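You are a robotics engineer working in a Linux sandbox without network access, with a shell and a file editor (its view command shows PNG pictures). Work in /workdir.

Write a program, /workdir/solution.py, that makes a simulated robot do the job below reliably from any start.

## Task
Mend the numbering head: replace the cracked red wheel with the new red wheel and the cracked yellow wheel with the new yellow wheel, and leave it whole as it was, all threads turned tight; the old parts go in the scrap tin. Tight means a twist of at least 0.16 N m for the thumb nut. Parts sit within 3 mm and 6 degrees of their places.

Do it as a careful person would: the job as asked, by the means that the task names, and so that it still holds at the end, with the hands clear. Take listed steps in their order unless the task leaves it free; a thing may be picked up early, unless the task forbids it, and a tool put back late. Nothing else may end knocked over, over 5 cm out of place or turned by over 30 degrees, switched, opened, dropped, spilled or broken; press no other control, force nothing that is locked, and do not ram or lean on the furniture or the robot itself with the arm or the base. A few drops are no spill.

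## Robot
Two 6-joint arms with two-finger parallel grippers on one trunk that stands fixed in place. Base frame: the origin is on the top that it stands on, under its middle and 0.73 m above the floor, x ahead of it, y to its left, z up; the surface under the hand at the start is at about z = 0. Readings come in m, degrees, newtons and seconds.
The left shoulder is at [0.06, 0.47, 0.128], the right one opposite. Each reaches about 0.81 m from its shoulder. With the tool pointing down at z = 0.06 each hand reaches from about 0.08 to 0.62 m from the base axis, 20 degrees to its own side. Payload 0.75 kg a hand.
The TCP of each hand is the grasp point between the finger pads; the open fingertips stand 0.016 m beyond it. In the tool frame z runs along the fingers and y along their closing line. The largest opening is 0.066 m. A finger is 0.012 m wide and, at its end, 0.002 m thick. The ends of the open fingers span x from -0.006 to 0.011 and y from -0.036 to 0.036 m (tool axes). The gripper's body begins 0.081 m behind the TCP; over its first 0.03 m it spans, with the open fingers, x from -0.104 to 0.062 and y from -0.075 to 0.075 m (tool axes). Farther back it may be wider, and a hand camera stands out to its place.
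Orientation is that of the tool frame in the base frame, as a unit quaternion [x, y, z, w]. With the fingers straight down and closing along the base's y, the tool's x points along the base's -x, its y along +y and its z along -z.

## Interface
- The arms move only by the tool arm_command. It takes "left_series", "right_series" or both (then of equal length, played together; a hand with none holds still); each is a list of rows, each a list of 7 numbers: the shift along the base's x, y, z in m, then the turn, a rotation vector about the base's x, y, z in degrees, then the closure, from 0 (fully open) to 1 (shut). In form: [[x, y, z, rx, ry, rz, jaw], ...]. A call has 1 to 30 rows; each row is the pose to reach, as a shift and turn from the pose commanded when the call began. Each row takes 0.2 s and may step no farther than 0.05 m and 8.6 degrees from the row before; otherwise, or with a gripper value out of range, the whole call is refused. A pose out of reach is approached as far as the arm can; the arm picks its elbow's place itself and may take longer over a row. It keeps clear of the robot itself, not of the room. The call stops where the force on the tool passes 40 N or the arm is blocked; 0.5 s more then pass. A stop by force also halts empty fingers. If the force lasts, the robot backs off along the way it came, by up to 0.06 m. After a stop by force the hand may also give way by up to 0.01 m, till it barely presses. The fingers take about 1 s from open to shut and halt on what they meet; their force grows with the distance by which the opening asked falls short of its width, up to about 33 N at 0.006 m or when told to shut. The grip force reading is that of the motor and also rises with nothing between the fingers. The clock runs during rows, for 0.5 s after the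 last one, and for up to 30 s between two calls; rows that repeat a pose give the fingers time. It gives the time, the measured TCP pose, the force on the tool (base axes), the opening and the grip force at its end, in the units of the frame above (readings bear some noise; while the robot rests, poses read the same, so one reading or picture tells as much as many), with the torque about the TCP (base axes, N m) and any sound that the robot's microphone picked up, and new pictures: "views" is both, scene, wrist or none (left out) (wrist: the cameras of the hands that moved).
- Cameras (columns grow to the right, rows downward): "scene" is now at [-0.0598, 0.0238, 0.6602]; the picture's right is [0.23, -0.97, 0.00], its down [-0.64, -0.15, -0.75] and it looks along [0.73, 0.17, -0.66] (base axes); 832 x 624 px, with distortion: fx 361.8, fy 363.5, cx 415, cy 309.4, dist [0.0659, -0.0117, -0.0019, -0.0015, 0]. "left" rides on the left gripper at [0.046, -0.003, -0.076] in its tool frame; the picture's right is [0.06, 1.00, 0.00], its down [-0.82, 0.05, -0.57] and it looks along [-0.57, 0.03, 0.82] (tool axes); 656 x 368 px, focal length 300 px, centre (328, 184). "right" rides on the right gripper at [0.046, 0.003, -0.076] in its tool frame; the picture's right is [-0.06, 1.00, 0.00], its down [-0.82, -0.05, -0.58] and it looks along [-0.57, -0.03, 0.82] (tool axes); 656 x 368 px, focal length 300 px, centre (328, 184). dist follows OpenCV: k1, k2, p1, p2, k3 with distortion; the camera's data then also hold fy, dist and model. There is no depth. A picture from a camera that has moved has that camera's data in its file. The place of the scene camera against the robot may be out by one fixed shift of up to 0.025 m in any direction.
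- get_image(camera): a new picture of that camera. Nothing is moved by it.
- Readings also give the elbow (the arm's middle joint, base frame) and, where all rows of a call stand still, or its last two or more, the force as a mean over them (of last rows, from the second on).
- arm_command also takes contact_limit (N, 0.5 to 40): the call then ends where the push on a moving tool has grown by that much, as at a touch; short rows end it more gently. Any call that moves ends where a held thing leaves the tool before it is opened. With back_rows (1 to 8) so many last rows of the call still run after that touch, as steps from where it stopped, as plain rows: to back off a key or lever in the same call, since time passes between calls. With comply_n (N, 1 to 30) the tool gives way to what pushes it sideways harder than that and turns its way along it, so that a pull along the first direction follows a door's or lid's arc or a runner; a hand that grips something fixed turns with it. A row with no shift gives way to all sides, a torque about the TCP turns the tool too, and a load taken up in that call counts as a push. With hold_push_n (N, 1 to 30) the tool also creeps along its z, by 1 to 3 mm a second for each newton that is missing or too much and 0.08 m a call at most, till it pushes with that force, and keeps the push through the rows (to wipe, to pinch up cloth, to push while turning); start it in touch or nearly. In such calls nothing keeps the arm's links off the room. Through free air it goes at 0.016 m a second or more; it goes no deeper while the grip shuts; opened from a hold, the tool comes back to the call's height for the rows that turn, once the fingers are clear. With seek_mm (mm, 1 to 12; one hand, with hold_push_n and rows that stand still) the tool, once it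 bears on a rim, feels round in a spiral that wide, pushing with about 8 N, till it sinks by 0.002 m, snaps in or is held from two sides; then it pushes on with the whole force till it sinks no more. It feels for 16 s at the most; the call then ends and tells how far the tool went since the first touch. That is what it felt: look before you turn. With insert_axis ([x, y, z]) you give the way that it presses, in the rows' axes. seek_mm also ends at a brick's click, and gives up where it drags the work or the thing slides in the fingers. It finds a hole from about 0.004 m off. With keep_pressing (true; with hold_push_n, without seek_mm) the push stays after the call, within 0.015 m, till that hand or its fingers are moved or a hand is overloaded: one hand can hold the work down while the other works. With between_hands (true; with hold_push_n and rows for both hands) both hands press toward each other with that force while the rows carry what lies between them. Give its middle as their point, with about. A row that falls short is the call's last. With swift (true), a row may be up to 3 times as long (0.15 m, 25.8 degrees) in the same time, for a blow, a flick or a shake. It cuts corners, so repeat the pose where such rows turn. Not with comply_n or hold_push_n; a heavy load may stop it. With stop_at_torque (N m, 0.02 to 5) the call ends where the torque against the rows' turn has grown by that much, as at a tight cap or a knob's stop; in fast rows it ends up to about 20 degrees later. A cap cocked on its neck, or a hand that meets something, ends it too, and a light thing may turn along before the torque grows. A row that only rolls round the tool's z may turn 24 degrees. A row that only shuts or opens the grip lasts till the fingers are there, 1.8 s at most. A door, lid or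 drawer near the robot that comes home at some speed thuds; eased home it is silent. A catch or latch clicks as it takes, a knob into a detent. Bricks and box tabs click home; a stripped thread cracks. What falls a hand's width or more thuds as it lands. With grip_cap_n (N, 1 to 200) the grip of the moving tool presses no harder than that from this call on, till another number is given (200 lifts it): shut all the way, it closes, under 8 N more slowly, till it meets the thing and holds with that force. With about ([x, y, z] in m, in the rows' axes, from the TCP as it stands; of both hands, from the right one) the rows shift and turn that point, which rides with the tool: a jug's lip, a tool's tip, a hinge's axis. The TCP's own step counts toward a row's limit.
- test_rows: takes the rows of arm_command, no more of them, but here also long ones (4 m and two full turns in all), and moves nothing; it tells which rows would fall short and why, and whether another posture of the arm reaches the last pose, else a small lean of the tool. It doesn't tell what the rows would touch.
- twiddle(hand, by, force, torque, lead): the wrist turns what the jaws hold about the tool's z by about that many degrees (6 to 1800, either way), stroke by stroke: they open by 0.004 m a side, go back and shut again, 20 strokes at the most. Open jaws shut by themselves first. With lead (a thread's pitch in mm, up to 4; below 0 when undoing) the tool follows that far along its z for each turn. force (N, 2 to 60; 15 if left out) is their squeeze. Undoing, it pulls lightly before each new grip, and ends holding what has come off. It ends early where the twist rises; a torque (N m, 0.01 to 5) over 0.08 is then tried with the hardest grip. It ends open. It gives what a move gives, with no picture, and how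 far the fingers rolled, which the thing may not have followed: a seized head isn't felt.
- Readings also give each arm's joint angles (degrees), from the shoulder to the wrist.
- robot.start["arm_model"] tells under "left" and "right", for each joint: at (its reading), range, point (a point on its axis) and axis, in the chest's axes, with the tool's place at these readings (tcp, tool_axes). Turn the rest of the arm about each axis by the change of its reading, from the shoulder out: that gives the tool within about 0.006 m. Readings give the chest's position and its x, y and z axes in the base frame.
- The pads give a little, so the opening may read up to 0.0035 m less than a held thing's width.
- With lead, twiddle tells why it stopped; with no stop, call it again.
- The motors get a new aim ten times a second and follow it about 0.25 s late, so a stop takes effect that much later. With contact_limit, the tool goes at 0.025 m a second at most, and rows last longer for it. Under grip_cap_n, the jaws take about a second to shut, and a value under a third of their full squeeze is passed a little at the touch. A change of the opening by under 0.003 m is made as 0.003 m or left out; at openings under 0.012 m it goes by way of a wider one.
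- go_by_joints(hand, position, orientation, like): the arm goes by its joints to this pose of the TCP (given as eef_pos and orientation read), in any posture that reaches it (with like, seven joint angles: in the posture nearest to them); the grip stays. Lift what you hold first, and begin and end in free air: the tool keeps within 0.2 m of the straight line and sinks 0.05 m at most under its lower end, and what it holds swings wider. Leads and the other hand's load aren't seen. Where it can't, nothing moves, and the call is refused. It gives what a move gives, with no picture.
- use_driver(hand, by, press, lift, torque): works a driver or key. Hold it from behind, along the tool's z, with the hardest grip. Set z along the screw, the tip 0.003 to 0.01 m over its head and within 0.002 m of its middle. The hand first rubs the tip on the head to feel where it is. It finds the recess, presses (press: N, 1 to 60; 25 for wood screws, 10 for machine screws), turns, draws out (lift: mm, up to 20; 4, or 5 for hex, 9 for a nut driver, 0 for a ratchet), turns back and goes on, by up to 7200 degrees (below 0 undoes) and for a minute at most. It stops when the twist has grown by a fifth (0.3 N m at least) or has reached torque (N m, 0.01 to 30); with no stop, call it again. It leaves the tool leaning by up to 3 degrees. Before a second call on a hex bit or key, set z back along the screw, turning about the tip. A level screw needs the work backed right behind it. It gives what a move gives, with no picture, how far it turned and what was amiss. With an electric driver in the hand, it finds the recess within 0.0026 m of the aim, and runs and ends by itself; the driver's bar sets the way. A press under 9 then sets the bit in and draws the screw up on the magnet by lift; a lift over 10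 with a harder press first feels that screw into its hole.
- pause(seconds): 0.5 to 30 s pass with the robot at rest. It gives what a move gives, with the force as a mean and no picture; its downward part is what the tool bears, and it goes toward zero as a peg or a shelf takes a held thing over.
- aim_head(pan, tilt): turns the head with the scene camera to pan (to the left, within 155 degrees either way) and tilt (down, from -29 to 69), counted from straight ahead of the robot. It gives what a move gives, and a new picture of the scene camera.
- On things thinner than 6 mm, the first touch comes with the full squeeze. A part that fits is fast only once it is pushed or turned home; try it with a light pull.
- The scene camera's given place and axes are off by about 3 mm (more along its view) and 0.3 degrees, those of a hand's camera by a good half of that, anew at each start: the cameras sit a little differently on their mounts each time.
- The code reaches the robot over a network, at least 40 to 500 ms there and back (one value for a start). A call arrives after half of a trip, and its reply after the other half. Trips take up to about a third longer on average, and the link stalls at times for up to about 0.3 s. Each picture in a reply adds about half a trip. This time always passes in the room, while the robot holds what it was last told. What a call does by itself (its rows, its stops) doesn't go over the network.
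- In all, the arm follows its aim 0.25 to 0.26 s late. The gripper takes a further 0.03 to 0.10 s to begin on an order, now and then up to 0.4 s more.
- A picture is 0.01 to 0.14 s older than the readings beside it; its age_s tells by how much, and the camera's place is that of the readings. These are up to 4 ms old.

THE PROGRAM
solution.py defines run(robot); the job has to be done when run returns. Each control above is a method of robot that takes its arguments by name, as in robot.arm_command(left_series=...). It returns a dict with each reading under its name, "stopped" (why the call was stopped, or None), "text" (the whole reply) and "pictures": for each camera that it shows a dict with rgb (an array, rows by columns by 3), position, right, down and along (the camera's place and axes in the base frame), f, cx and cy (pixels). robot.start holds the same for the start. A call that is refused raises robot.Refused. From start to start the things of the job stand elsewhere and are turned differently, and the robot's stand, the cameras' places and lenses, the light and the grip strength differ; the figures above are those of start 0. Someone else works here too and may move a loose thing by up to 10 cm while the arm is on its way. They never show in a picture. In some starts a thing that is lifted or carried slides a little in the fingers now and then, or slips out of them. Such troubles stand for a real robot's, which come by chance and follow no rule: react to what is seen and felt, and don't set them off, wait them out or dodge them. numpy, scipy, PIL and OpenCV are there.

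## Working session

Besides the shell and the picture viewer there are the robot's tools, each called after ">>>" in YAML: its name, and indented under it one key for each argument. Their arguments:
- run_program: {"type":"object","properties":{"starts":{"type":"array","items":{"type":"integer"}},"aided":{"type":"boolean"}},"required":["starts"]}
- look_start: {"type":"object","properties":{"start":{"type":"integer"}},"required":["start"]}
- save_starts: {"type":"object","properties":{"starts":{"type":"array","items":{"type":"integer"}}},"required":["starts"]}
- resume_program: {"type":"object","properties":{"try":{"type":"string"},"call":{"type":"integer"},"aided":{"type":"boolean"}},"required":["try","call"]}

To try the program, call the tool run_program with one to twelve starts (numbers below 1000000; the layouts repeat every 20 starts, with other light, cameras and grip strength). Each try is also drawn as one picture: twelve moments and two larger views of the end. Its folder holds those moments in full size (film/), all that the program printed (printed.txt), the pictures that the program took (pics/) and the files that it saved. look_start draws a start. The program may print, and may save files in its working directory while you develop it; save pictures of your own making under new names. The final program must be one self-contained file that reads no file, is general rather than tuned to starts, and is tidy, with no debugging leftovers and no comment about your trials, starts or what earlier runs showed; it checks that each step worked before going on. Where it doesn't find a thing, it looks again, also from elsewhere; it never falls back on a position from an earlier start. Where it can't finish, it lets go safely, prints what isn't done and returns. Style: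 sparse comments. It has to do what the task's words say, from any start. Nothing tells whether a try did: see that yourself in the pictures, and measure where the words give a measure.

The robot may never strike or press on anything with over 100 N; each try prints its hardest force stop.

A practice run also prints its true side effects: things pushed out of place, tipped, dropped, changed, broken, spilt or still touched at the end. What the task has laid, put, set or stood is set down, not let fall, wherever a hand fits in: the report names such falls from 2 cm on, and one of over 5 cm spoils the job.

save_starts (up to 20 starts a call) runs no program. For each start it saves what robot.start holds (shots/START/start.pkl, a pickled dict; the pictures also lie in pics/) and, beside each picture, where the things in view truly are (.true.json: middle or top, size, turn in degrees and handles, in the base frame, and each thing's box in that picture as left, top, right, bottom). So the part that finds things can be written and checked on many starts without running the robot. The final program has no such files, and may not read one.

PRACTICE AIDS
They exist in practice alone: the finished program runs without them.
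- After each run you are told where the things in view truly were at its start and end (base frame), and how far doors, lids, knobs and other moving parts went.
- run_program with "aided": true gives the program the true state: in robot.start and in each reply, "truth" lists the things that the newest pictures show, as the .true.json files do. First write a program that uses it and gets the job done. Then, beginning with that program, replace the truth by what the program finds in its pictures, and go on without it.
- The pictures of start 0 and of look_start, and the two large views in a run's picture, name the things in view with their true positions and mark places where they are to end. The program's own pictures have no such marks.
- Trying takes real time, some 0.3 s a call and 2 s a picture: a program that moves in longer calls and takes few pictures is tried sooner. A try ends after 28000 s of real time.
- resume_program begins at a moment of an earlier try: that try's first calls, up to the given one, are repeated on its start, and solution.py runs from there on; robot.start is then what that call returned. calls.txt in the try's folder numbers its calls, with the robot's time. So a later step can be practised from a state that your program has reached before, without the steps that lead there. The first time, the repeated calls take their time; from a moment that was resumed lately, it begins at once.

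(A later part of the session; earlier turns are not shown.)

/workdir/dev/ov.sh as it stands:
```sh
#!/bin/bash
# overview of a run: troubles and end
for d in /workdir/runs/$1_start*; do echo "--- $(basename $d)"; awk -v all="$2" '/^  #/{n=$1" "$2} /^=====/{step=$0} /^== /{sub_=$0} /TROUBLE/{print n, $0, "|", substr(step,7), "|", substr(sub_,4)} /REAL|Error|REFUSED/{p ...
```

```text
truly, at the end (base frame, m): white wheel middle [0.306, 0.015, 0.046], turned -86.0 degrees; red wheel middle [0.306, 0.015, 0.06], turned -86.0 degrees; blue wheel middle [0.306, 0.015, 0.073], turned -86.0 degrees; yellow wheel middle [0.306, 0.015, 0.087], turned -66.0 degrees; end plate middle [0.307, 0.007, 0.098], turned -87.0 degrees; thumb nut middle [0.306, 0.015, 0.111], turned 127.0 degrees; cracked red wheel middle [0.37, -0.168, 0.021], turned -178.0 degrees; cracked yellow wheel middle [0.37, -0.212, 0.021], turned -177.0 degrees; scrap tin top [0.369, -0.186, 0.014], turned -87.0 degrees; library seal press lever middle [0.23, 0.467, 0.132], turned to -0.0 degrees (shut 0.0, open 26.0); library seal press seal die middle [0.257, 0.468, 0.058], slid to -0.0 (shut 0.0, open 0.016); library seal press middle [0.257, 0.468, 0.049], turned -87.0 degrees; coin counting bank zero key middle [0.464, 0.535, 0.079], slid to -0.0 (shut 0.0, open 0.003); hole punch lever middle [0.224, 0.657, 0.074], turned to -0.0 degrees (shut 0.0, open 20.0); numbering press knob middle [0.313, -0.68, 0.074], turned to -0.0 degrees (shut 0.0, open 18.0); postage printer print key middle [0.568, -0.456, 0.129], slid to -0.0 (shut 0.0, open 0.003)
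truly, parts that move: postage printer print key slides from 0 (shut) to 3 (open) mm: -0 at the start, -0 to -0 on the way, -0 at the end; numbering press knob turns from 0 (shut) to 18 (open) degrees: -0 at the start, -0 to -0 on the way, -0 at the end; sleeve heat sealer bar turns from 0 (shut) to 24 (open) degrees: -0 at the start, -0 to -0 on the way, -0 at the end; library seal press lever turns from 0 (shut) to 26 (open) degrees: -0 at the start, -0 to -0 on the way, -0 at the end; library seal press seal die slides from 0 (shut) to 16 (open) mm: -0 at the start, -0 to -0 on the way, -0 at the end; coin counting bank zero key slides from 0 (shut) to 3 (open) mm: -0 at the start, -0 to -0 on the way, -0 at the end; hole punch lever turns from 0 (shut) to 20 (open) degrees: -0 at the start, -0 to -0 on the way, -0 at the end; coin counting bank lid turns from 0 (shut) to 100 (open) degrees: -0 at the start, -0 to -0 on the way, -0 at the end

start 159: the program ran to its end; ended at 862 s after 678 calls; force stops 0; side effects: none; picture: runs/046_start159/film.png
truly, at the start (base frame, m): white wheel middle [0.354, 0.112, 0.04], turned -92.0 degrees; red wheel middle [0.477, 0.204, 0.011], turned 4.0 degrees; blue wheel middle [0.354, 0.112, 0.066], turned -92.0 degrees; yellow wheel middle [0.402, 0.431, 0.011], turned -72.0 degrees; end plate middle [0.354, 0.105, 0.09], turned -92.0 degrees; thumb nut middle [0.354, 0.112, 0.103], turned -92.0 degrees; cracked red wheel middle [0.354, 0.112, 0.053], turned -92.0 degrees; cracked yellow wheel middle [0.354, 0.112, 0.079], turned -92.0 degrees; scrap tin top [0.403, -0.091, 0.009], turned -92.0 degrees; scrap tin middle [0.403, -0.091, 0.015], turned -92.0 degrees; sleeve heat sealer bar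 middle [0.62, 0.33, 0.09], turned to -0.0 degrees (shut 0.0, open 24.0); service block middle [0.354, 0.112, 0.055], turned -92.0 degrees; library seal press lever middle [0.316, 0.568, 0.126], turned to -0.0 degrees (shut 0.0, open 26.0); grey baize board middle [0.354, 0.112, -0.001], turned -92.0 degrees; sleeve heat sealer middle [0.609, 0.33, 0.031], turned -92.0 degrees; library seal press seal die middle [0.343, 0.568, 0.052], slid to -0.0 (shut 0.0, open 0.016)
truly, at the end (base frame, m): white wheel middle [0.354, 0.111, 0.04], turned -92.0 degrees; red wheel middle [0.355, 0.111, 0.053], turned -94.0 degrees; blue wheel middle [0.354, 0.111, 0.066], turned -92.0 degrees; yellow wheel middle [0.355, 0.111, 0.079], turned -92.0 degrees; end plate middle [0.355, 0.104, 0.09], turned -92.0 degrees; thumb nut middle [0.355, 0.111, 0.103], turned 48.0 degrees; cracked red wheel middle [0.409, -0.07, 0.015], turned -111.0 degrees; cracked yellow wheel middle [0.408, -0.121, 0.015], turned -146.0 degrees; scrap tin top [0.404, -0.091, 0.009], turned -92.0 degrees; library seal press lever middle [0.316, 0.568, 0.126], turned to -0.0 degrees (shut 0.0, open 26.0); numbering press knob middle [0.305, -0.582, 0.068], turned to -0.0 degrees (shut 0.0, open 18.0); library seal press seal die middle [0.343, 0.568, 0.052], slid to -0.0 (shut 0.0, open 0.016); library seal press middle [0.343, 0.568, 0.043], turned -92.0 degrees; numbering press middle [0.309, -0.582, 0.036], turned -92.0 degrees; postage printer print key middle [0.577, -0.379, 0.124], slid to -0.0 (shut 0.0, open 0.003); hole punch lever middle [0.326, 0.758, 0.068], turned to -0.0 degrees (shut 0.0, open 20.0)
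truly, parts that move: sleeve heat sealer bar turns from 0 (shut) to 24 (open) degrees: -0 at the start, -0 to -0 on the way, -0 at the end; library seal press lever turns from 0 (shut) to 26 (open) degrees: -0 at the start, -0 to -0 on the way, -0 at the end; library seal press seal die slides from 0 (shut) to 16 (open) mm: -0 at the start, -0 to -0 on the way, -0 at the end; numbering press knob turns from 0 (shut) to 18 (open) degrees: -0 at the start, -0 to -0 on the way, -0 at the end; postage printer print key slides from 0 (shut) to 3 (open) mm: -0 at the start, -0 to -0 on the way, -0 at the end; hole punch lever turns from 0 (shut) to 20 (open) degrees: -0 at the start, -0 to -0 on the way, -0 at the end; coin counting bank zero key slides from 0 (shut) to 3 (open) mm: -0 at the start, -0 to -0 on the way, -0 at the end

start 160: the program ran to its end; ended at 689 s after 570 calls; force stops 0; side effects: none; picture: runs/046_start160/film.png
truly, at the start (base frame, m): white wheel middle [0.35, 0.026, 0.047], turned -95.0 degrees; red wheel middle [0.379, 0.148, 0.018], turned -86.0 degrees; blue wheel middle [0.35, 0.026, 0.073], turned -95.0 degrees; yellow wheel middle [0.493, 0.319, 0.018], turned 40.0 degrees; end plate middle [0.35, 0.019, 0.098], turned -95.0 degrees; thumb nut middle [0.35, 0.026, 0.111], turned -95.0 degrees; cracked red wheel middle [0.35, 0.026, 0.06], turned -95.0 degrees; cracked yellow wheel middle [0.35, 0.026, 0.086], turned -95.0 degrees; scrap tin top [0.386, -0.185, 0.015], turned -95.0 degrees; service block middle [0.35, 0.026, 0.063], turned -95.0 degrees; scrap tin middle [0.386, -0.185, 0.022], turned -95.0 degrees; grey baize board middle [0.35, 0.026, 0.005], turned -95.0 degrees; leaflet middle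 [0.594, -0.156, 0.131], turned -91.0 degrees; sleeve heat sealer bar middle [0.628, 0.228, 0.096], turned to -0.0 degrees (shut 0.0, open 24.0); sleeve heat sealer middle [0.617, 0.229, 0.038], turned -95.0 degrees; library seal press lever middle [0.339, 0.484, 0.132], turned to -0.0 degrees (shut 0.0, open 26.0)
truly, at the end (base frame, m): white wheel middle [0.351, 0.025, 0.047], turned -95.0 degrees; red wheel middle [0.351, 0.025, 0.06], turned -95.0 degrees; blue wheel middle [0.351, 0.025, 0.073], turned -95.0 degrees; yellow wheel middle [0.351, 0.025, 0.086], turned -95.0 degrees; end plate middle [0.35, 0.017, 0.098], turned -95.0 degrees; thumb nut middle [0.351, 0.025, 0.111], turned -76.0 degrees; cracked red wheel middle [0.393, -0.162, 0.022], turned 175.0 degrees; cracked yellow wheel middle [0.387, -0.212, 0.022], turned 139.0 degrees; scrap tin top [0.387, -0.186, 0.015], turned -95.0 degrees; library seal press lever middle [0.339, 0.484, 0.132], turned to -0.0 degrees (shut 0.0, open 26.0); library seal press seal die middle [0.366, 0.482, 0.058], slid to -0.0 (shut 0.0, open 0.016); library seal press middle [0.366, 0.482, 0.05], turned -95.0 degrees; numbering press knob middle [0.26, -0.663, 0.075], turned to -0.0 degrees (shut 0.0, open 18.0); hole punch lever middle [0.361, 0.673, 0.075], turned to -0.0 degrees (shut 0.0, open 20.0); postage printer print key middle [0.543, -0.477, 0.13], slid to -0.0 (shut 0.0, open 0.003); numbering press middle [0.263, -0.664, 0.043], turned -95.0 degrees
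truly, parts that move: sleeve heat sealer bar turns from 0 (shut) to 24 (open) degrees: -0 at the start, -0 to -0 on the way, -0 at the end; library seal press lever turns from 0 (shut) to 26 (open) degrees: -0 at the start, -0 to -0 on the way, -0 at the end; library seal press seal die slides from 0 (shut) to 16 (open) mm: -0 at the start, -0 to -0 on the way, -0 at the end; hole punch lever turns from 0 (shut) to 20 (open) degrees: -0 at the start, -0 to -0 on the way, -0 at the end; postage printer print key slides from 0 (shut) to 3 (open) mm: -0 at the start, -0 to -0 on the way, -0 at the end; numbering press knob turns from 0 (shut) to 18 (open) degrees: -0 at the start, -0 to -0 on the way, -0 at the end; coin counting bank zero key slides from 0 (shut) to 3 (open) mm: -0 at the start, -0 to -0 on the way, -0 at the end; coin counting bank lid turns from 0 (shut) to 100 (open) degrees: -0 at the start, -0 to -0 on the way, -0 at the end

start 161: the program ran to its end; ended at 779 s after 614 calls; force stops 0; side effects: none; picture: runs/046_start161/film.png
truly, at the start (base frame, m): white wheel middle [0.341, 0.149, 0.042], turned -87.0 degrees; red wheel middle [0.378, 0.26, 0.013], turned -123.0 degrees; blue wheel middle [0.341, 0.149, 0.069], turned -87.0 degrees; yellow wheel middle [0.333, 0.478, 0.013], turned 148.0 degrees; end plate middle [0.342, 0.141, 0.094], turned -87.0 degrees; thumb nut middle [0.341, 0.149, 0.107], turned -87.0 degrees; cracked red wheel middle [0.341, 0.149, 0.055], turned -87.0 degrees; cracked yellow wheel middle [0.341, 0.149, 0.082], turned -87.0 degrees; scrap tin top [0.401, -0.05, 0.01], turned -87.0 degrees; scrap tin middle [0.401, -0.05, 0.018], turned -87.0 degrees; service block middle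 [0.341, 0.149, 0.058], turned -87.0 degrees; grey baize board middle [0.341, 0.149, 0.001], turned -87.0 degrees; library seal press lever middle [0.27, 0.601, 0.128], turned to -0.0 degrees (shut 0.0, open 26.0); sleeve heat sealer bar middle [0.59, 0.386, 0.091], turned to -0.0 degrees (shut 0.0, open 24.0); library seal press seal die middle [0.297, 0.603, 0.054], slid to -0.0 (shut 0.0, open 0.016); leaflet middle [0.6, 0.001, 0.134], turned -90.0 degrees
truly, at the end (base frame, m): white wheel middle [0.34, 0.149, 0.042], turned -90.0 degrees; red wheel middle [0.34, 0.149, 0.055], turned -90.0 degrees; blue wheel middle [0.341, 0.149, 0.069], turned -89.0 degrees; yellow wheel middle [0.341, 0.148, 0.082], turned -90.0 degrees; end plate middle [0.34, 0.141, 0.094], turned -89.0 degrees; thumb nut middle [0.34, 0.148, 0.107], turned -44.0 degrees; cracked red wheel middle [0.404, -0.026, 0.017], turned -143.0 degrees; cracked yellow wheel middle [0.404, -0.081, 0.017], turned -179.0 degrees; scrap tin top [0.402, -0.05, 0.01], turned -87.0 degrees; library seal press lever middle [0.27, 0.601, 0.128], turned to -0.0 degrees (shut 0.0, open 26.0); numbering press knob middle [0.342, -0.546, 0.07], turned to -0.0 degrees (shut 0.0, open 18.0); library seal press seal die middle [0.297, 0.603, 0.054], slid to -0.0 (shut 0.0, open 0.016); numbering press middle [0.346, -0.546, 0.038], turned -87.0 degrees; library seal press middle [0.297, 0.603, 0.045], turned -87.0 degrees; coin counting bank zero key middle [0.505, 0.667, 0.075], slid to -0.0 (shut 0.0, open 0.003); sleeve heat sealer bar middle [0.59, 0.386, 0.091], turned to -0.0 degrees (shut 0.0, open 24.0)
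truly, parts that move: library seal press lever turns from 0 (shut) to 26 (open) degrees: -0 at the start, -0 to -0 on the way, -0 at the end; sleeve heat sealer bar turns from 0 (shut) to 24 (open) degrees: -0 at the start, -0 to -0 on the way, -0 at the end; library seal press seal die slides from 0 (shut) to 16 (open) mm: -0 at the start, -0 to -0 on the way, -0 at the end; numbering press knob turns from 0 (shut) to 18 (open) degrees: -0 at the start, -0 to -0 on the way, -0 at the end; coin counting bank zero key slides from 0 (shut) to 3 (open) mm: -0 at the start, -0 to -0 on the way, -0 at the end; postage printer print key slides from 0 (shut) to 3 (open) mm: -0 at the start, -0 to -0 on the way, -0 at the end

start 162: the program ran to its end; ended at 769 s after 605 calls; force stops 0; side effects: none; picture: runs/046_start162/film.png
truly, at the start (base frame, m): white wheel middle [0.325, 0.067, 0.04], turned -85.0 degrees; red wheel middle [0.299, 0.217, 0.012], turned -121.0 degrees; blue wheel middle [0.325, 0.067, 0.065], turned -85.0 degrees; yellow wheel middle [0.304, 0.402, 0.011], turned -169.0 degrees; end plate middle [0.326, 0.06, 0.089], turned -85.0 degrees; thumb nut middle [0.325, 0.067, 0.102], turned -85.0 degrees; cracked red wheel middle [0.325, 0.067, 0.053], turned -85.0 degrees; cracked yellow wheel middle [0.325, 0.067, 0.078], turned -85.0 degrees; scrap tin top [0.397, -0.126, 0.01], turned -85.0 degrees; numbering press knob middle [0.356, -0.628, 0.069], turned to -0.0 degrees (shut 0.0, open 18.0); postage printer print key middle [0.603, -0.395, 0.124], slid to -0.0 (shut 0.0, open 0.003); service block middle [0.325, 0.067, 0.055], turned -85.0 degrees; grey baize board middle [0.325, 0.067, 0.0], turned -85.0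 degrees; numbering press middle [0.36, -0.627, 0.037], turned -85.0 degrees; postage printer middle [0.615, -0.394, 0.057], turned -85.0 degrees; sleeve heat sealer bar middle [0.564, 0.314, 0.091], turned to -0.0 degrees (shut 0.0, open 24.0)
truly, at the end (base frame, m): white wheel middle [0.324, 0.069, 0.04], turned -86.0 degrees; red wheel middle [0.324, 0.068, 0.053], turned -86.0 degrees; blue wheel middle [0.324, 0.069, 0.065], turned -86.0 degrees; yellow wheel middle [0.324, 0.069, 0.078], turned -86.0 degrees; end plate middle [0.324, 0.062, 0.089], turned -86.0 degrees; thumb nut middle [0.324, 0.069, 0.102], turned 16.0 degrees; cracked red wheel middle [0.393, -0.105, 0.016], turned -139.0 degrees; cracked yellow wheel middle [0.401, -0.153, 0.016], turned -103.0 degrees; scrap tin top [0.397, -0.126, 0.01], turned -85.0 degrees; library seal press lever middle [0.249, 0.529, 0.127], turned to -0.0 degrees (shut 0.0, open 26.0); library seal press seal die middle [0.276, 0.529, 0.053], slid to -0.0 (shut 0.0, open 0.016); library seal press middle [0.276, 0.529, 0.044], turned -88.0 degrees; numbering press knob middle [0.356, -0.628, 0.069], turned to -0.0 degrees (shut 0.0, open 18.0); coin counting bank zero key middle [0.466, 0.592, 0.074], slid to -0.0 (shut 0.0, open 0.003); hole punch lever middle [0.222, 0.706, 0.069], turned to -0.0 degrees (shut 0.0, open 20.0); numbering press middle [0.36, -0.627, 0.037], turned -85.0 degrees
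truly, parts that move: numbering press knob turns from 0 (shut) to 18 (open) degrees: -0 at the start, -0 to -0 on the way, -0 at the end; postage printer print key slides from 0 (shut) to 3 (open) mm: -0 at the start, -0 to -0 on the way, -0 at the end; sleeve heat sealer bar turns from 0 (shut) to 24 (open) degrees: -0 at the start, -0 to -0 on the way, -0 at the end; library seal press lever turns from 0 (shut) to 26 (open) degrees: -0 at the start, -0 to -0 on the way, -0 at the end; library seal press seal die slides from 0 (shut) to 16 (open) mm: -0 at the start, -0 to -0 on the way, -0 at the end; coin counting bank zero key slides from 0 (shut) to 3 (open) mm: -0 at the start, -0 to -0 on the way, -0 at the end; hole punch lever turns from 0 (shut) to 20 (open) degrees: -0 at the start, -0 to -0 on the way, -0 at the end

start 163: the program ran to its end; ended at 836 s after 586 calls; force stops 0; side effects: none; picture: runs/046_start163/film.png
truly, at the start (base frame, m): white wheel middle [0.325, -0.016, 0.041], turned -97.0 degrees; red wheel middle [0.346, 0.096, 0.012], turned -132.0 degrees; blue wheel middle [0.325, -0.016, 0.067], turned -97.0 degrees; yellow wheel middle [0.41, 0.283, 0.012], turned 18.0 degrees; end plate middle [0.324, -0.024, 0.092], turned -97.0 degrees; thumb nut middle [0.325, -0.016, 0.104], turned -97.0 degrees; cracked red wheel middle [0.325, -0.016, 0.054], turned -97.0 degrees; cracked yellow wheel middle [0.325, -0.016, 0.08], turned -97.0 degrees; scrap tin top [0.354, -0.223, 0.01], turned -97.0 degrees; scrap tin middle [0.354, -0.223, 0.017], turned -97.0 degrees; service block middle [0.325, -0.016, 0.057], turned -97.0 degrees; grey baize board middle [0.325, -0.016, 0.0], turned -97.0 degrees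; leaflet middle [0.565, -0.18, 0.133], turned -98.0 degrees; sleeve heat sealer bar middle [0.61, 0.176, 0.091], turned to -0.0 degrees (shut 0.0, open 24.0); sleeve heat sealer middle [0.599, 0.177, 0.032], turned -97.0 degrees; picture postcard middle [0.695, -0.248, 0.303], turned -97.0 degrees
truly, at the end (base frame, m): white wheel middle [0.327, -0.016, 0.041], turned -99.0 degrees; red wheel middle [0.328, -0.015, 0.054], turned -98.0 degrees; blue wheel middle [0.328, -0.015, 0.067], turned -98.0 degrees; yellow wheel middle [0.328, -0.015, 0.08], turned -98.0 degrees; end plate middle [0.326, -0.022, 0.092], turned -97.0 degrees; thumb nut middle [0.327, -0.015, 0.104], turned 59.0 degrees; cracked red wheel middle [0.356, -0.198, 0.016], turned -116.0 degrees; cracked yellow wheel middle [0.348, -0.253, 0.016], turned -116.0 degrees; scrap tin top [0.354, -0.221, 0.01], turned -97.0 degrees; library seal press lever middle [0.33, 0.442, 0.127], turned to -0.0 degrees (shut 0.0, open 26.0); library seal press seal die middle [0.357, 0.438, 0.053], slid to -0.0 (shut 0.0, open 0.016); postage printer print key middle [0.501, -0.526, 0.125], slid to -0.0 (shut 0.0, open 0.003); hole punch lever middle [0.358, 0.63, 0.069], turned to -0.0 degrees (shut 0.0, open 20.0); library seal press middle [0.357, 0.438, 0.044], turned -97.0 degrees; numbering press knob middle [0.211, -0.702, 0.069], turned to -0.0 degrees (shut 0.0, open 18.0); hole punch middle [0.357, 0.63, 0.025], turned -97.0 degrees
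truly, parts that move: sleeve heat sealer bar turns from 0 (shut) to 24 (open) degrees: -0 at the start, -0 to -0 on the way, -0 at the end; library seal press lever turns from 0 (shut) to 26 (open) degrees: -0 at the start, -0 to -0 on the way, -0 at the end; library seal press seal die slides from 0 (shut) to 16 (open) mm: -0 at the start, -0 to -0 on the way, -0 at the end; hole punch lever turns from 0 (shut) to 20 (open) degrees: -0 at the start, -0 to -0 on the way, -0 at the end; postage printer print key slides from 0 (shut) to 3 (open) mm: -0 at the start, -0 to -0 on the way, -0 at the end; numbering press knob turns from 0 (shut) to 18 (open) degrees: -0 at the start, -0 to -0 on the way, -0 at the end; coin counting bank zero key slides from 0 (shut) to 3 (open) mm: -0 at the start, -0 to -0 on the way, -0 at the end

start 164: the program ran to its end; ended at 783 s after 618 calls; force stops 0; side effects: none; picture: runs/046_start164/film.png
truly, at the start (base frame, m): white wheel middle [0.362, 0.107, 0.048], turned -97.0 degrees; red wheel middle [0.476, 0.186, 0.018], turned -60.0 degrees; blue wheel middle [0.362, 0.107, 0.075], turned -97.0 degrees; yellow wheel middle [0.45, 0.39, 0.018], turned 134.0 degrees; end plate middle [0.361, 0.099, 0.101], turned -97.0 degrees; thumb nut middle [0.362, 0.107, 0.114], turned -97.0 degrees; cracked red wheel middle [0.362, 0.107, 0.061], turned -97.0 degrees; cracked yellow wheel middle [0.362, 0.107, 0.089], turned -97.0 degrees; scrap tin top [0.391, -0.094, 0.015], turned -97.0 degrees; scrap tin middle [0.391, -0.094, 0.022], turned -97.0 degrees; service block middle [0.362, 0.107, 0.064], turned -97.0 degrees; grey baize board middle [0.362, 0.107, 0.005], turned -97.0 degrees; leaflet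 middle [0.616, -0.078, 0.122], turned -103.0 degrees; library seal press lever middle [0.366, 0.565, 0.132], turned to -0.0 degrees (shut 0.0, open 26.0); sleeve heat sealer bar middle [0.647, 0.299, 0.096], turned to -0.0 degrees (shut 0.0, open 24.0); library seal press seal die middle [0.393, 0.562, 0.058], slid to -0.0 (shut 0.0, open 0.016)
truly, at the end (base frame, m): white wheel middle [0.361, 0.107, 0.048], turned -98.0 degrees; red wheel middle [0.361, 0.107, 0.061], turned -99.0 degrees; blue wheel middle [0.361, 0.107, 0.075], turned -98.0 degrees; yellow wheel middle [0.361, 0.107, 0.089], turned -99.0 degrees; end plate middle [0.36, 0.1, 0.101], turned -98.0 degrees; thumb nut middle [0.361, 0.107, 0.114], turned 100.0 degrees; cracked red wheel middle [0.392, -0.064, 0.022], turned -151.0 degrees; cracked yellow wheel middle [0.389, -0.115, 0.022], turned 174.0 degrees; scrap tin top [0.391, -0.094, 0.015], turned -97.0 degrees; library seal press lever middle [0.366, 0.565, 0.132], turned to -0.0 degrees (shut 0.0, open 26.0); numbering press knob middle [0.248, -0.579, 0.075], turned to -0.0 degrees (shut 0.0, open 18.0); library seal press seal die middle [0.393, 0.562, 0.058], slid to -0.0 (shut 0.0, open 0.016); numbering press middle [0.251, -0.579, 0.043], turned -97.0 degrees; postage printer print key middle [0.537, -0.403, 0.13], slid to -0.0 (shut 0.0, open 0.003); library seal press middle [0.393, 0.562, 0.05], turned -97.0 degrees; postage printer middle [0.55, -0.404, 0.062], turned -97.0 degrees
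truly, parts that move: library seal press lever turns from 0 (shut) to 26 (open) degrees: -0 at the start, -0 to -0 on the way, -0 at the end; sleeve heat sealer bar turns from 0 (shut) to 24 (open) degrees: -0 at the start, -0 to -0 on the way, -0 at the end; library seal press seal die slides from 0 (shut) to 16 (open) mm: -0 at the start, -0 to -0 on the way, -0 at the end; postage printer print key slides from 0 (shut) to 3 (open) mm: -0 at the start, -0 to -0 on the way, -0 at the end; hole punch lever turns from 0 (shut) to 20 (open) degrees: -0 at the start, -0 to -0 on the way, -0 at the end; numbering press knob turns from 0 (shut) to 18 (open) degrees: -0 at the start, -0 to -0 on the way, -0 at the end; coin counting bank zero key slides from 0 (shut) to 3 (open) mm: -0 at the start, -0 to -0 on the way, -0 at the end

start 165: the program ran to its end; ended at 863 s after 603 calls; force stops 0; side effects: none; picture: runs/046_start165/film.png
truly, at the start (base frame, m): white wheel middle [0.322, 0.088, 0.043], turned -85.0 degrees; red wheel middle [0.388, 0.194, 0.013], turned 175.0 degrees; blue wheel middle [0.322, 0.088, 0.07], turned -85.0 degrees; yellow wheel middle [0.244, 0.368, 0.013], turned 71.0 degrees; end plate middle [0.323, 0.08, 0.096], turned -85.0 degrees; thumb nut middle [0.322, 0.088, 0.109], turned -85.0 degrees; cracked red wheel middle [0.322, 0.088, 0.056], turned -85.0 degrees; cracked yellow wheel middle [0.322, 0.088, 0.084], turned -85.0 degrees; scrap tin top [0.395, -0.107, 0.01], turned -85.0 degrees; numbering press knob middle [0.356, -0.606, 0.07], turned to -0.0 degrees (shut 0.0, open 18.0); postage printer print key middle [0.602, -0.373, 0.125], slid to -0.0 (shut 0.0, open 0.003); service block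 middle [0.322, 0.088, 0.059], turned -85.0 degrees; numbering press middle [0.36, -0.606, 0.038], turned -85.0 degrees; grey baize board middle [0.322, 0.088, 0.001], turned -85.0 degrees; sleeve heat sealer bar middle [0.56, 0.336, 0.091], turned to -0.0 degrees (shut 0.0, open 24.0); sleeve heat sealer middle [0.549, 0.335, 0.033], turned -85.0 degrees
truly, at the end (base frame, m): white wheel middle [0.323, 0.087, 0.043], turned -85.0 degrees; red wheel middle [0.323, 0.087, 0.056], turned -86.0 degrees; blue wheel middle [0.323, 0.087, 0.07], turned -86.0 degrees; yellow wheel middle [0.323, 0.087, 0.084], turned -84.0 degrees; end plate middle [0.324, 0.079, 0.096], turned -85.0 degrees; thumb nut middle [0.323, 0.087, 0.109], turned 46.0 degrees; cracked red wheel middle [0.396, -0.087, 0.017], turned -103.0 degrees; cracked yellow wheel middle [0.403, -0.14, 0.017], turned -103.0 degrees; scrap tin top [0.395, -0.108, 0.01], turned -85.0 degrees; library seal press lever middle [0.23, 0.537, 0.128], turned to -0.0 degrees (shut 0.0, open 26.0); library seal press seal die middle [0.257, 0.539, 0.054], slid to -0.0 (shut 0.0, open 0.016); numbering press knob middle [0.356, -0.606, 0.07], turned to -0.0 degrees (shut 0.0, open 18.0); library seal press middle [0.257, 0.539, 0.045], turned -85.0 degrees; coin counting bank zero key middle [0.462, 0.613, 0.075], slid to -0.0 (shut 0.0, open 0.003); numbering press middle [0.36, -0.606, 0.038], turned -85.0 degrees; hole punch lever middle [0.217, 0.726, 0.07], turned to -0.0 degrees (shut 0.0, open 20.0)
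truly, parts that move: numbering press knob turns from 0 (shut) to 18 (open) degrees: -0 at the start, -0 to -0 on the way, -0 at the end; postage printer print key slides from 0 (shut) to 3 (open) mm: -0 at the start, -0 to -0 on the way, -0 at the end; sleeve heat sealer bar turns from 0 (shut) to 24 (open) degrees: -0 at the start, -0 to -0 on the way, -0 at the end; library seal press lever turns from 0 (shut) to 26 (open) degrees: -0 at the start, -0 to -0 on the way, -0 at the end; library seal press seal die slides from 0 (shut) to 16 (open) mm: -0 at the start, -0 to -0 on the way, -0 at the end; coin counting bank zero key slides from 0 (shut) to 3 (open) mm: -0 at the start, -0 to -0 on the way, -0 at the end; hole punch lever turns from 0 (shut) to 20 (open) degrees: -0 at the start, -0 to -0 on the way, -0 at the end

start 167: the program ran to its end; ended at 827 s after 640 calls; force stops 0; side effects: none; picture: runs/046_start167/film.png
truly, at the start (base frame, m): white wheel middle [0.353, 0.197, 0.041], turned -91.0 degrees; red wheel middle [0.398, 0.333, 0.014], turned -65.0 degrees; blue wheel middle [0.353, 0.197, 0.067], turned -91.0 degrees; yellow wheel middle [0.328, 0.508, 0.014], turned -42.0 degrees; end plate middle [0.353, 0.19, 0.091], turned -91.0 degrees; thumb nut middle [0.353, 0.197, 0.104], turned -91.0 degrees; cracked red wheel middle [0.353, 0.197, 0.054], turned -91.0 degrees; cracked yellow wheel middle [0.353, 0.197, 0.08], turned -91.0 degrees; scrap tin top [0.4, 0.0, 0.011], turned -91.0 degrees; numbering press knob middle [0.308, -0.497, 0.071], turned to -0.0 degrees (shut 0.0, open 18.0); numbering press middle [0.311, -0.497, 0.039], turned -91.0 degrees; postage printer print key middle [0.578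, -0.293, 0.126], slid to -0.0 (shut 0.0, open 0.003); postcard bundle middle [0.609, -0.519, 0.051], turned -110.0 degrees; postcard bundle middle [0.599, -0.508, 0.029], turned -84.0 degrees; postcard bundle middle [0.604, -0.514, 0.007], turned -101.0 degrees; service block middle [0.353, 0.197, 0.057], turned -91.0 degrees
truly, at the end (base frame, m): white wheel middle [0.343, 0.199, 0.041], turned -101.0 degrees; red wheel middle [0.343, 0.199, 0.054], turned -101.0 degrees; blue wheel middle [0.343, 0.199, 0.067], turned -101.0 degrees; yellow wheel middle [0.343, 0.199, 0.08], turned -101.0 degrees; end plate middle [0.341, 0.192, 0.091], turned -103.0 degrees; thumb nut middle [0.343, 0.199, 0.104], turned 3.0 degrees; cracked red wheel middle [0.399, 0.024, 0.018], turned -110.0 degrees; cracked yellow wheel middle [0.403, -0.035, 0.018], turned -107.0 degrees; scrap tin top [0.4, 0.0, 0.011], turned -91.0 degrees; numbering press knob middle [0.308, -0.497, 0.071], turned to -0.0 degrees (shut 0.0, open 18.0); library seal press lever middle [0.312, 0.653, 0.129], turned to -0.0 degrees (shut 0.0, open 26.0); numbering press middle [0.311, -0.497, 0.039], turned -91.0 degrees; library seal press seal die middle [0.339, 0.652, 0.055], slid to -0.0 (shut 0.0, open 0.016); library seal press middle [0.339, 0.652, 0.046], turned -91.0 degrees; postage printer print key middle [0.578, -0.293, 0.126], slid to -0.0 (shut 0.0, open 0.003); service block middle [0.343, 0.199, 0.057], turned -101.0 degrees
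truly, parts that move: numbering press knob turns from 0 (shut) to 18 (open) degrees: -0 at the start, -0 to -0 on the way, -0 at the end; postage printer print key slides from 0 (shut) to 3 (open) mm: -0 at the start, -0 to -0 on the way, -0 at the end; library seal press lever turns from 0 (shut) to 26 (open) degrees: -0 at the start, -0 to -0 on the way, -0 at the end; library seal press seal die slides from 0 (shut) to 16 (open) mm: -0 at the start, -0 to -0 on the way, -0 at the end; sleeve heat sealer bar turns from 0 (shut) to 24 (open) degrees: -0 at the start, -0 to -0 on the way, -0 at the end
```

```bash
cd /workdir && ls && ls dev && wc -l src/*.py && dev/ov.sh 046 | head -150
```

```text
dev
pics
runs
shots
solution.py
src
src_016
src_020
src_021
src_029
src_030
src_032
src_033
src_035
src_036
src_040
src_041
src_043
src_046
start0
a1.py
a2.py
base0.py
cal.py
cal1.py
col.py
collar.py
crop.py
dbg.py
dr.sh
ed.py
edge.py
final_033.py
final_040.py
final_043.py
final_046.py
fp.py
gl.py
h2.py
hd.py
hyp.py
kin0.py
lg.py
lib.py
lint.py
ln.py
log.py
merit.py
mk.sh
mont.py
nu.py
nutmap.py
ov.sh
plot.py
ps.py
rect.py
reg.py
rim.py
rim2.py
sf.py
sk.py
sl.py
strip.py
t1.py
t101.py
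t149.py
t149b.py
t149c.py
t2.py
t3.py
t35.py
t36.py
t37.py
t_col.py
t_fp.py
t_fp2.py
t_perch.py
tr.py
un.py
un2.py
v1.py
vs.py
x1.py
x2.py
x3.py
x_101.py
x_135.py
x_149.py
x_blk.py
x_drop.py
x_flip.py
x_nut.py
x_rim.py
yaw.py
zs.py
  158 src/a_geom.py
  162 src/b_vision.py
  206 src/c_hand.py
  389 src/d_bench.py
  800 src/e_job.py
   64 src/z_log.py
 1779 total
--- 046_start155
#290 441 TROUBLE the blue wheel is not where it was | put on the blue wheel | grasp blue wheel left [0.0, 0.0, 19.5, 0.0, 0.0, 162.0]
#520 816 REAL 1705.459 CPU 30.86 01:47:09
--- 046_start156
#285 424 TROUBLE the cracked red wheel does not lie in the tin | scrap the cracked red wheel | scrap cracked red wheel
#564 866 REAL 1874.392 CPU 29.341 01:49:07
--- 046_start157
#604 772 REAL 1883.082 CPU 30.301 01:49:19
--- 046_start158
#116 150 TROUBLE the end plate slipped from the fingers | take off the end plate | grasp end plate left [5.8, 0.0, 18.5, 0.0, 0.0, 0.0]
#134 166 TROUBLE the end plate slipped from the fingers | take off the end plate | grasp end plate left [5.8, 0.0, 18.5, 0.0, 0.0, 0.0]
#405 467 TROUBLE the yellow wheel slipped from the fingers | put on the yellow wheel | put aside yellow wheel
#590 711 REAL 1563.995 CPU 34.052 01:45:40
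--- 046_start159
#327 393 TROUBLE the red wheel slipped from the fingers | put on the red wheel | bring red wheel
#355 428 TROUBLE the red wheel slipped from the fingers | put on the red wheel | bring red wheel
#446 543 TROUBLE the yellow wheel slipped from the fingers | put on the yellow wheel | put aside yellow wheel
#465 565 TROUBLE the yellow wheel slipped from the fingers | put on the yellow wheel | put aside yellow wheel
#678 862 REAL 1748.389 CPU 44.207 01:47:54
--- 046_start160
#126 161 TROUBLE the end plate slipped from the fingers | take off the end plate | put aside end plate
#570 689 REAL 1537.083 CPU 36.405 01:44:19
--- 046_start161
#146 181 TROUBLE the end plate slipped from the fingers | take off the end plate | put aside end plate
#614 779 REAL 1758.211 CPU 41.566 01:48:01
--- 046_start162
#605 769 REAL 1683.561 CPU 31.423 01:47:37
--- 046_start163
#586 835 REAL 1803.859 CPU 28.518 01:47:57
--- 046_start164
#160 199 TROUBLE the cracked yellow wheel slipped from the fingers | take off the cracked yellow wheel | put aside cracked yellow wheel
#446 540 TROUBLE the end plate is not where it was | put on the end plate | grasp end plate left [6.0, 0.0, 18.5, 0.0, 0.0, 180.0]
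#463 560 TROUBLE the end plate slipped from the fingers | put on the end plate | bring end plate
#618 783 REAL 1649.738 CPU 63.513 01:47:05
--- 046_start165
#233 324 TROUBLE the blue wheel slipped from the fingers | take off the blue wheel | grasp blue wheel left [0.0, 0.0, 19.5, 0.0, 0.0, 18.0]
#603 863 REAL 1851.742 CPU 30.231 01:50:30
--- 046_start167
#194 239 TROUBLE the end plate slipped from the fingers | take off the end plate | put aside end plate
#232 291 TROUBLE the cracked yellow wheel does not lie in the tin | scrap the cracked yellow wheel | scrap cracked yellow wheel
#640 827 REAL 2025.339 CPU 43.131 01:51:35
```

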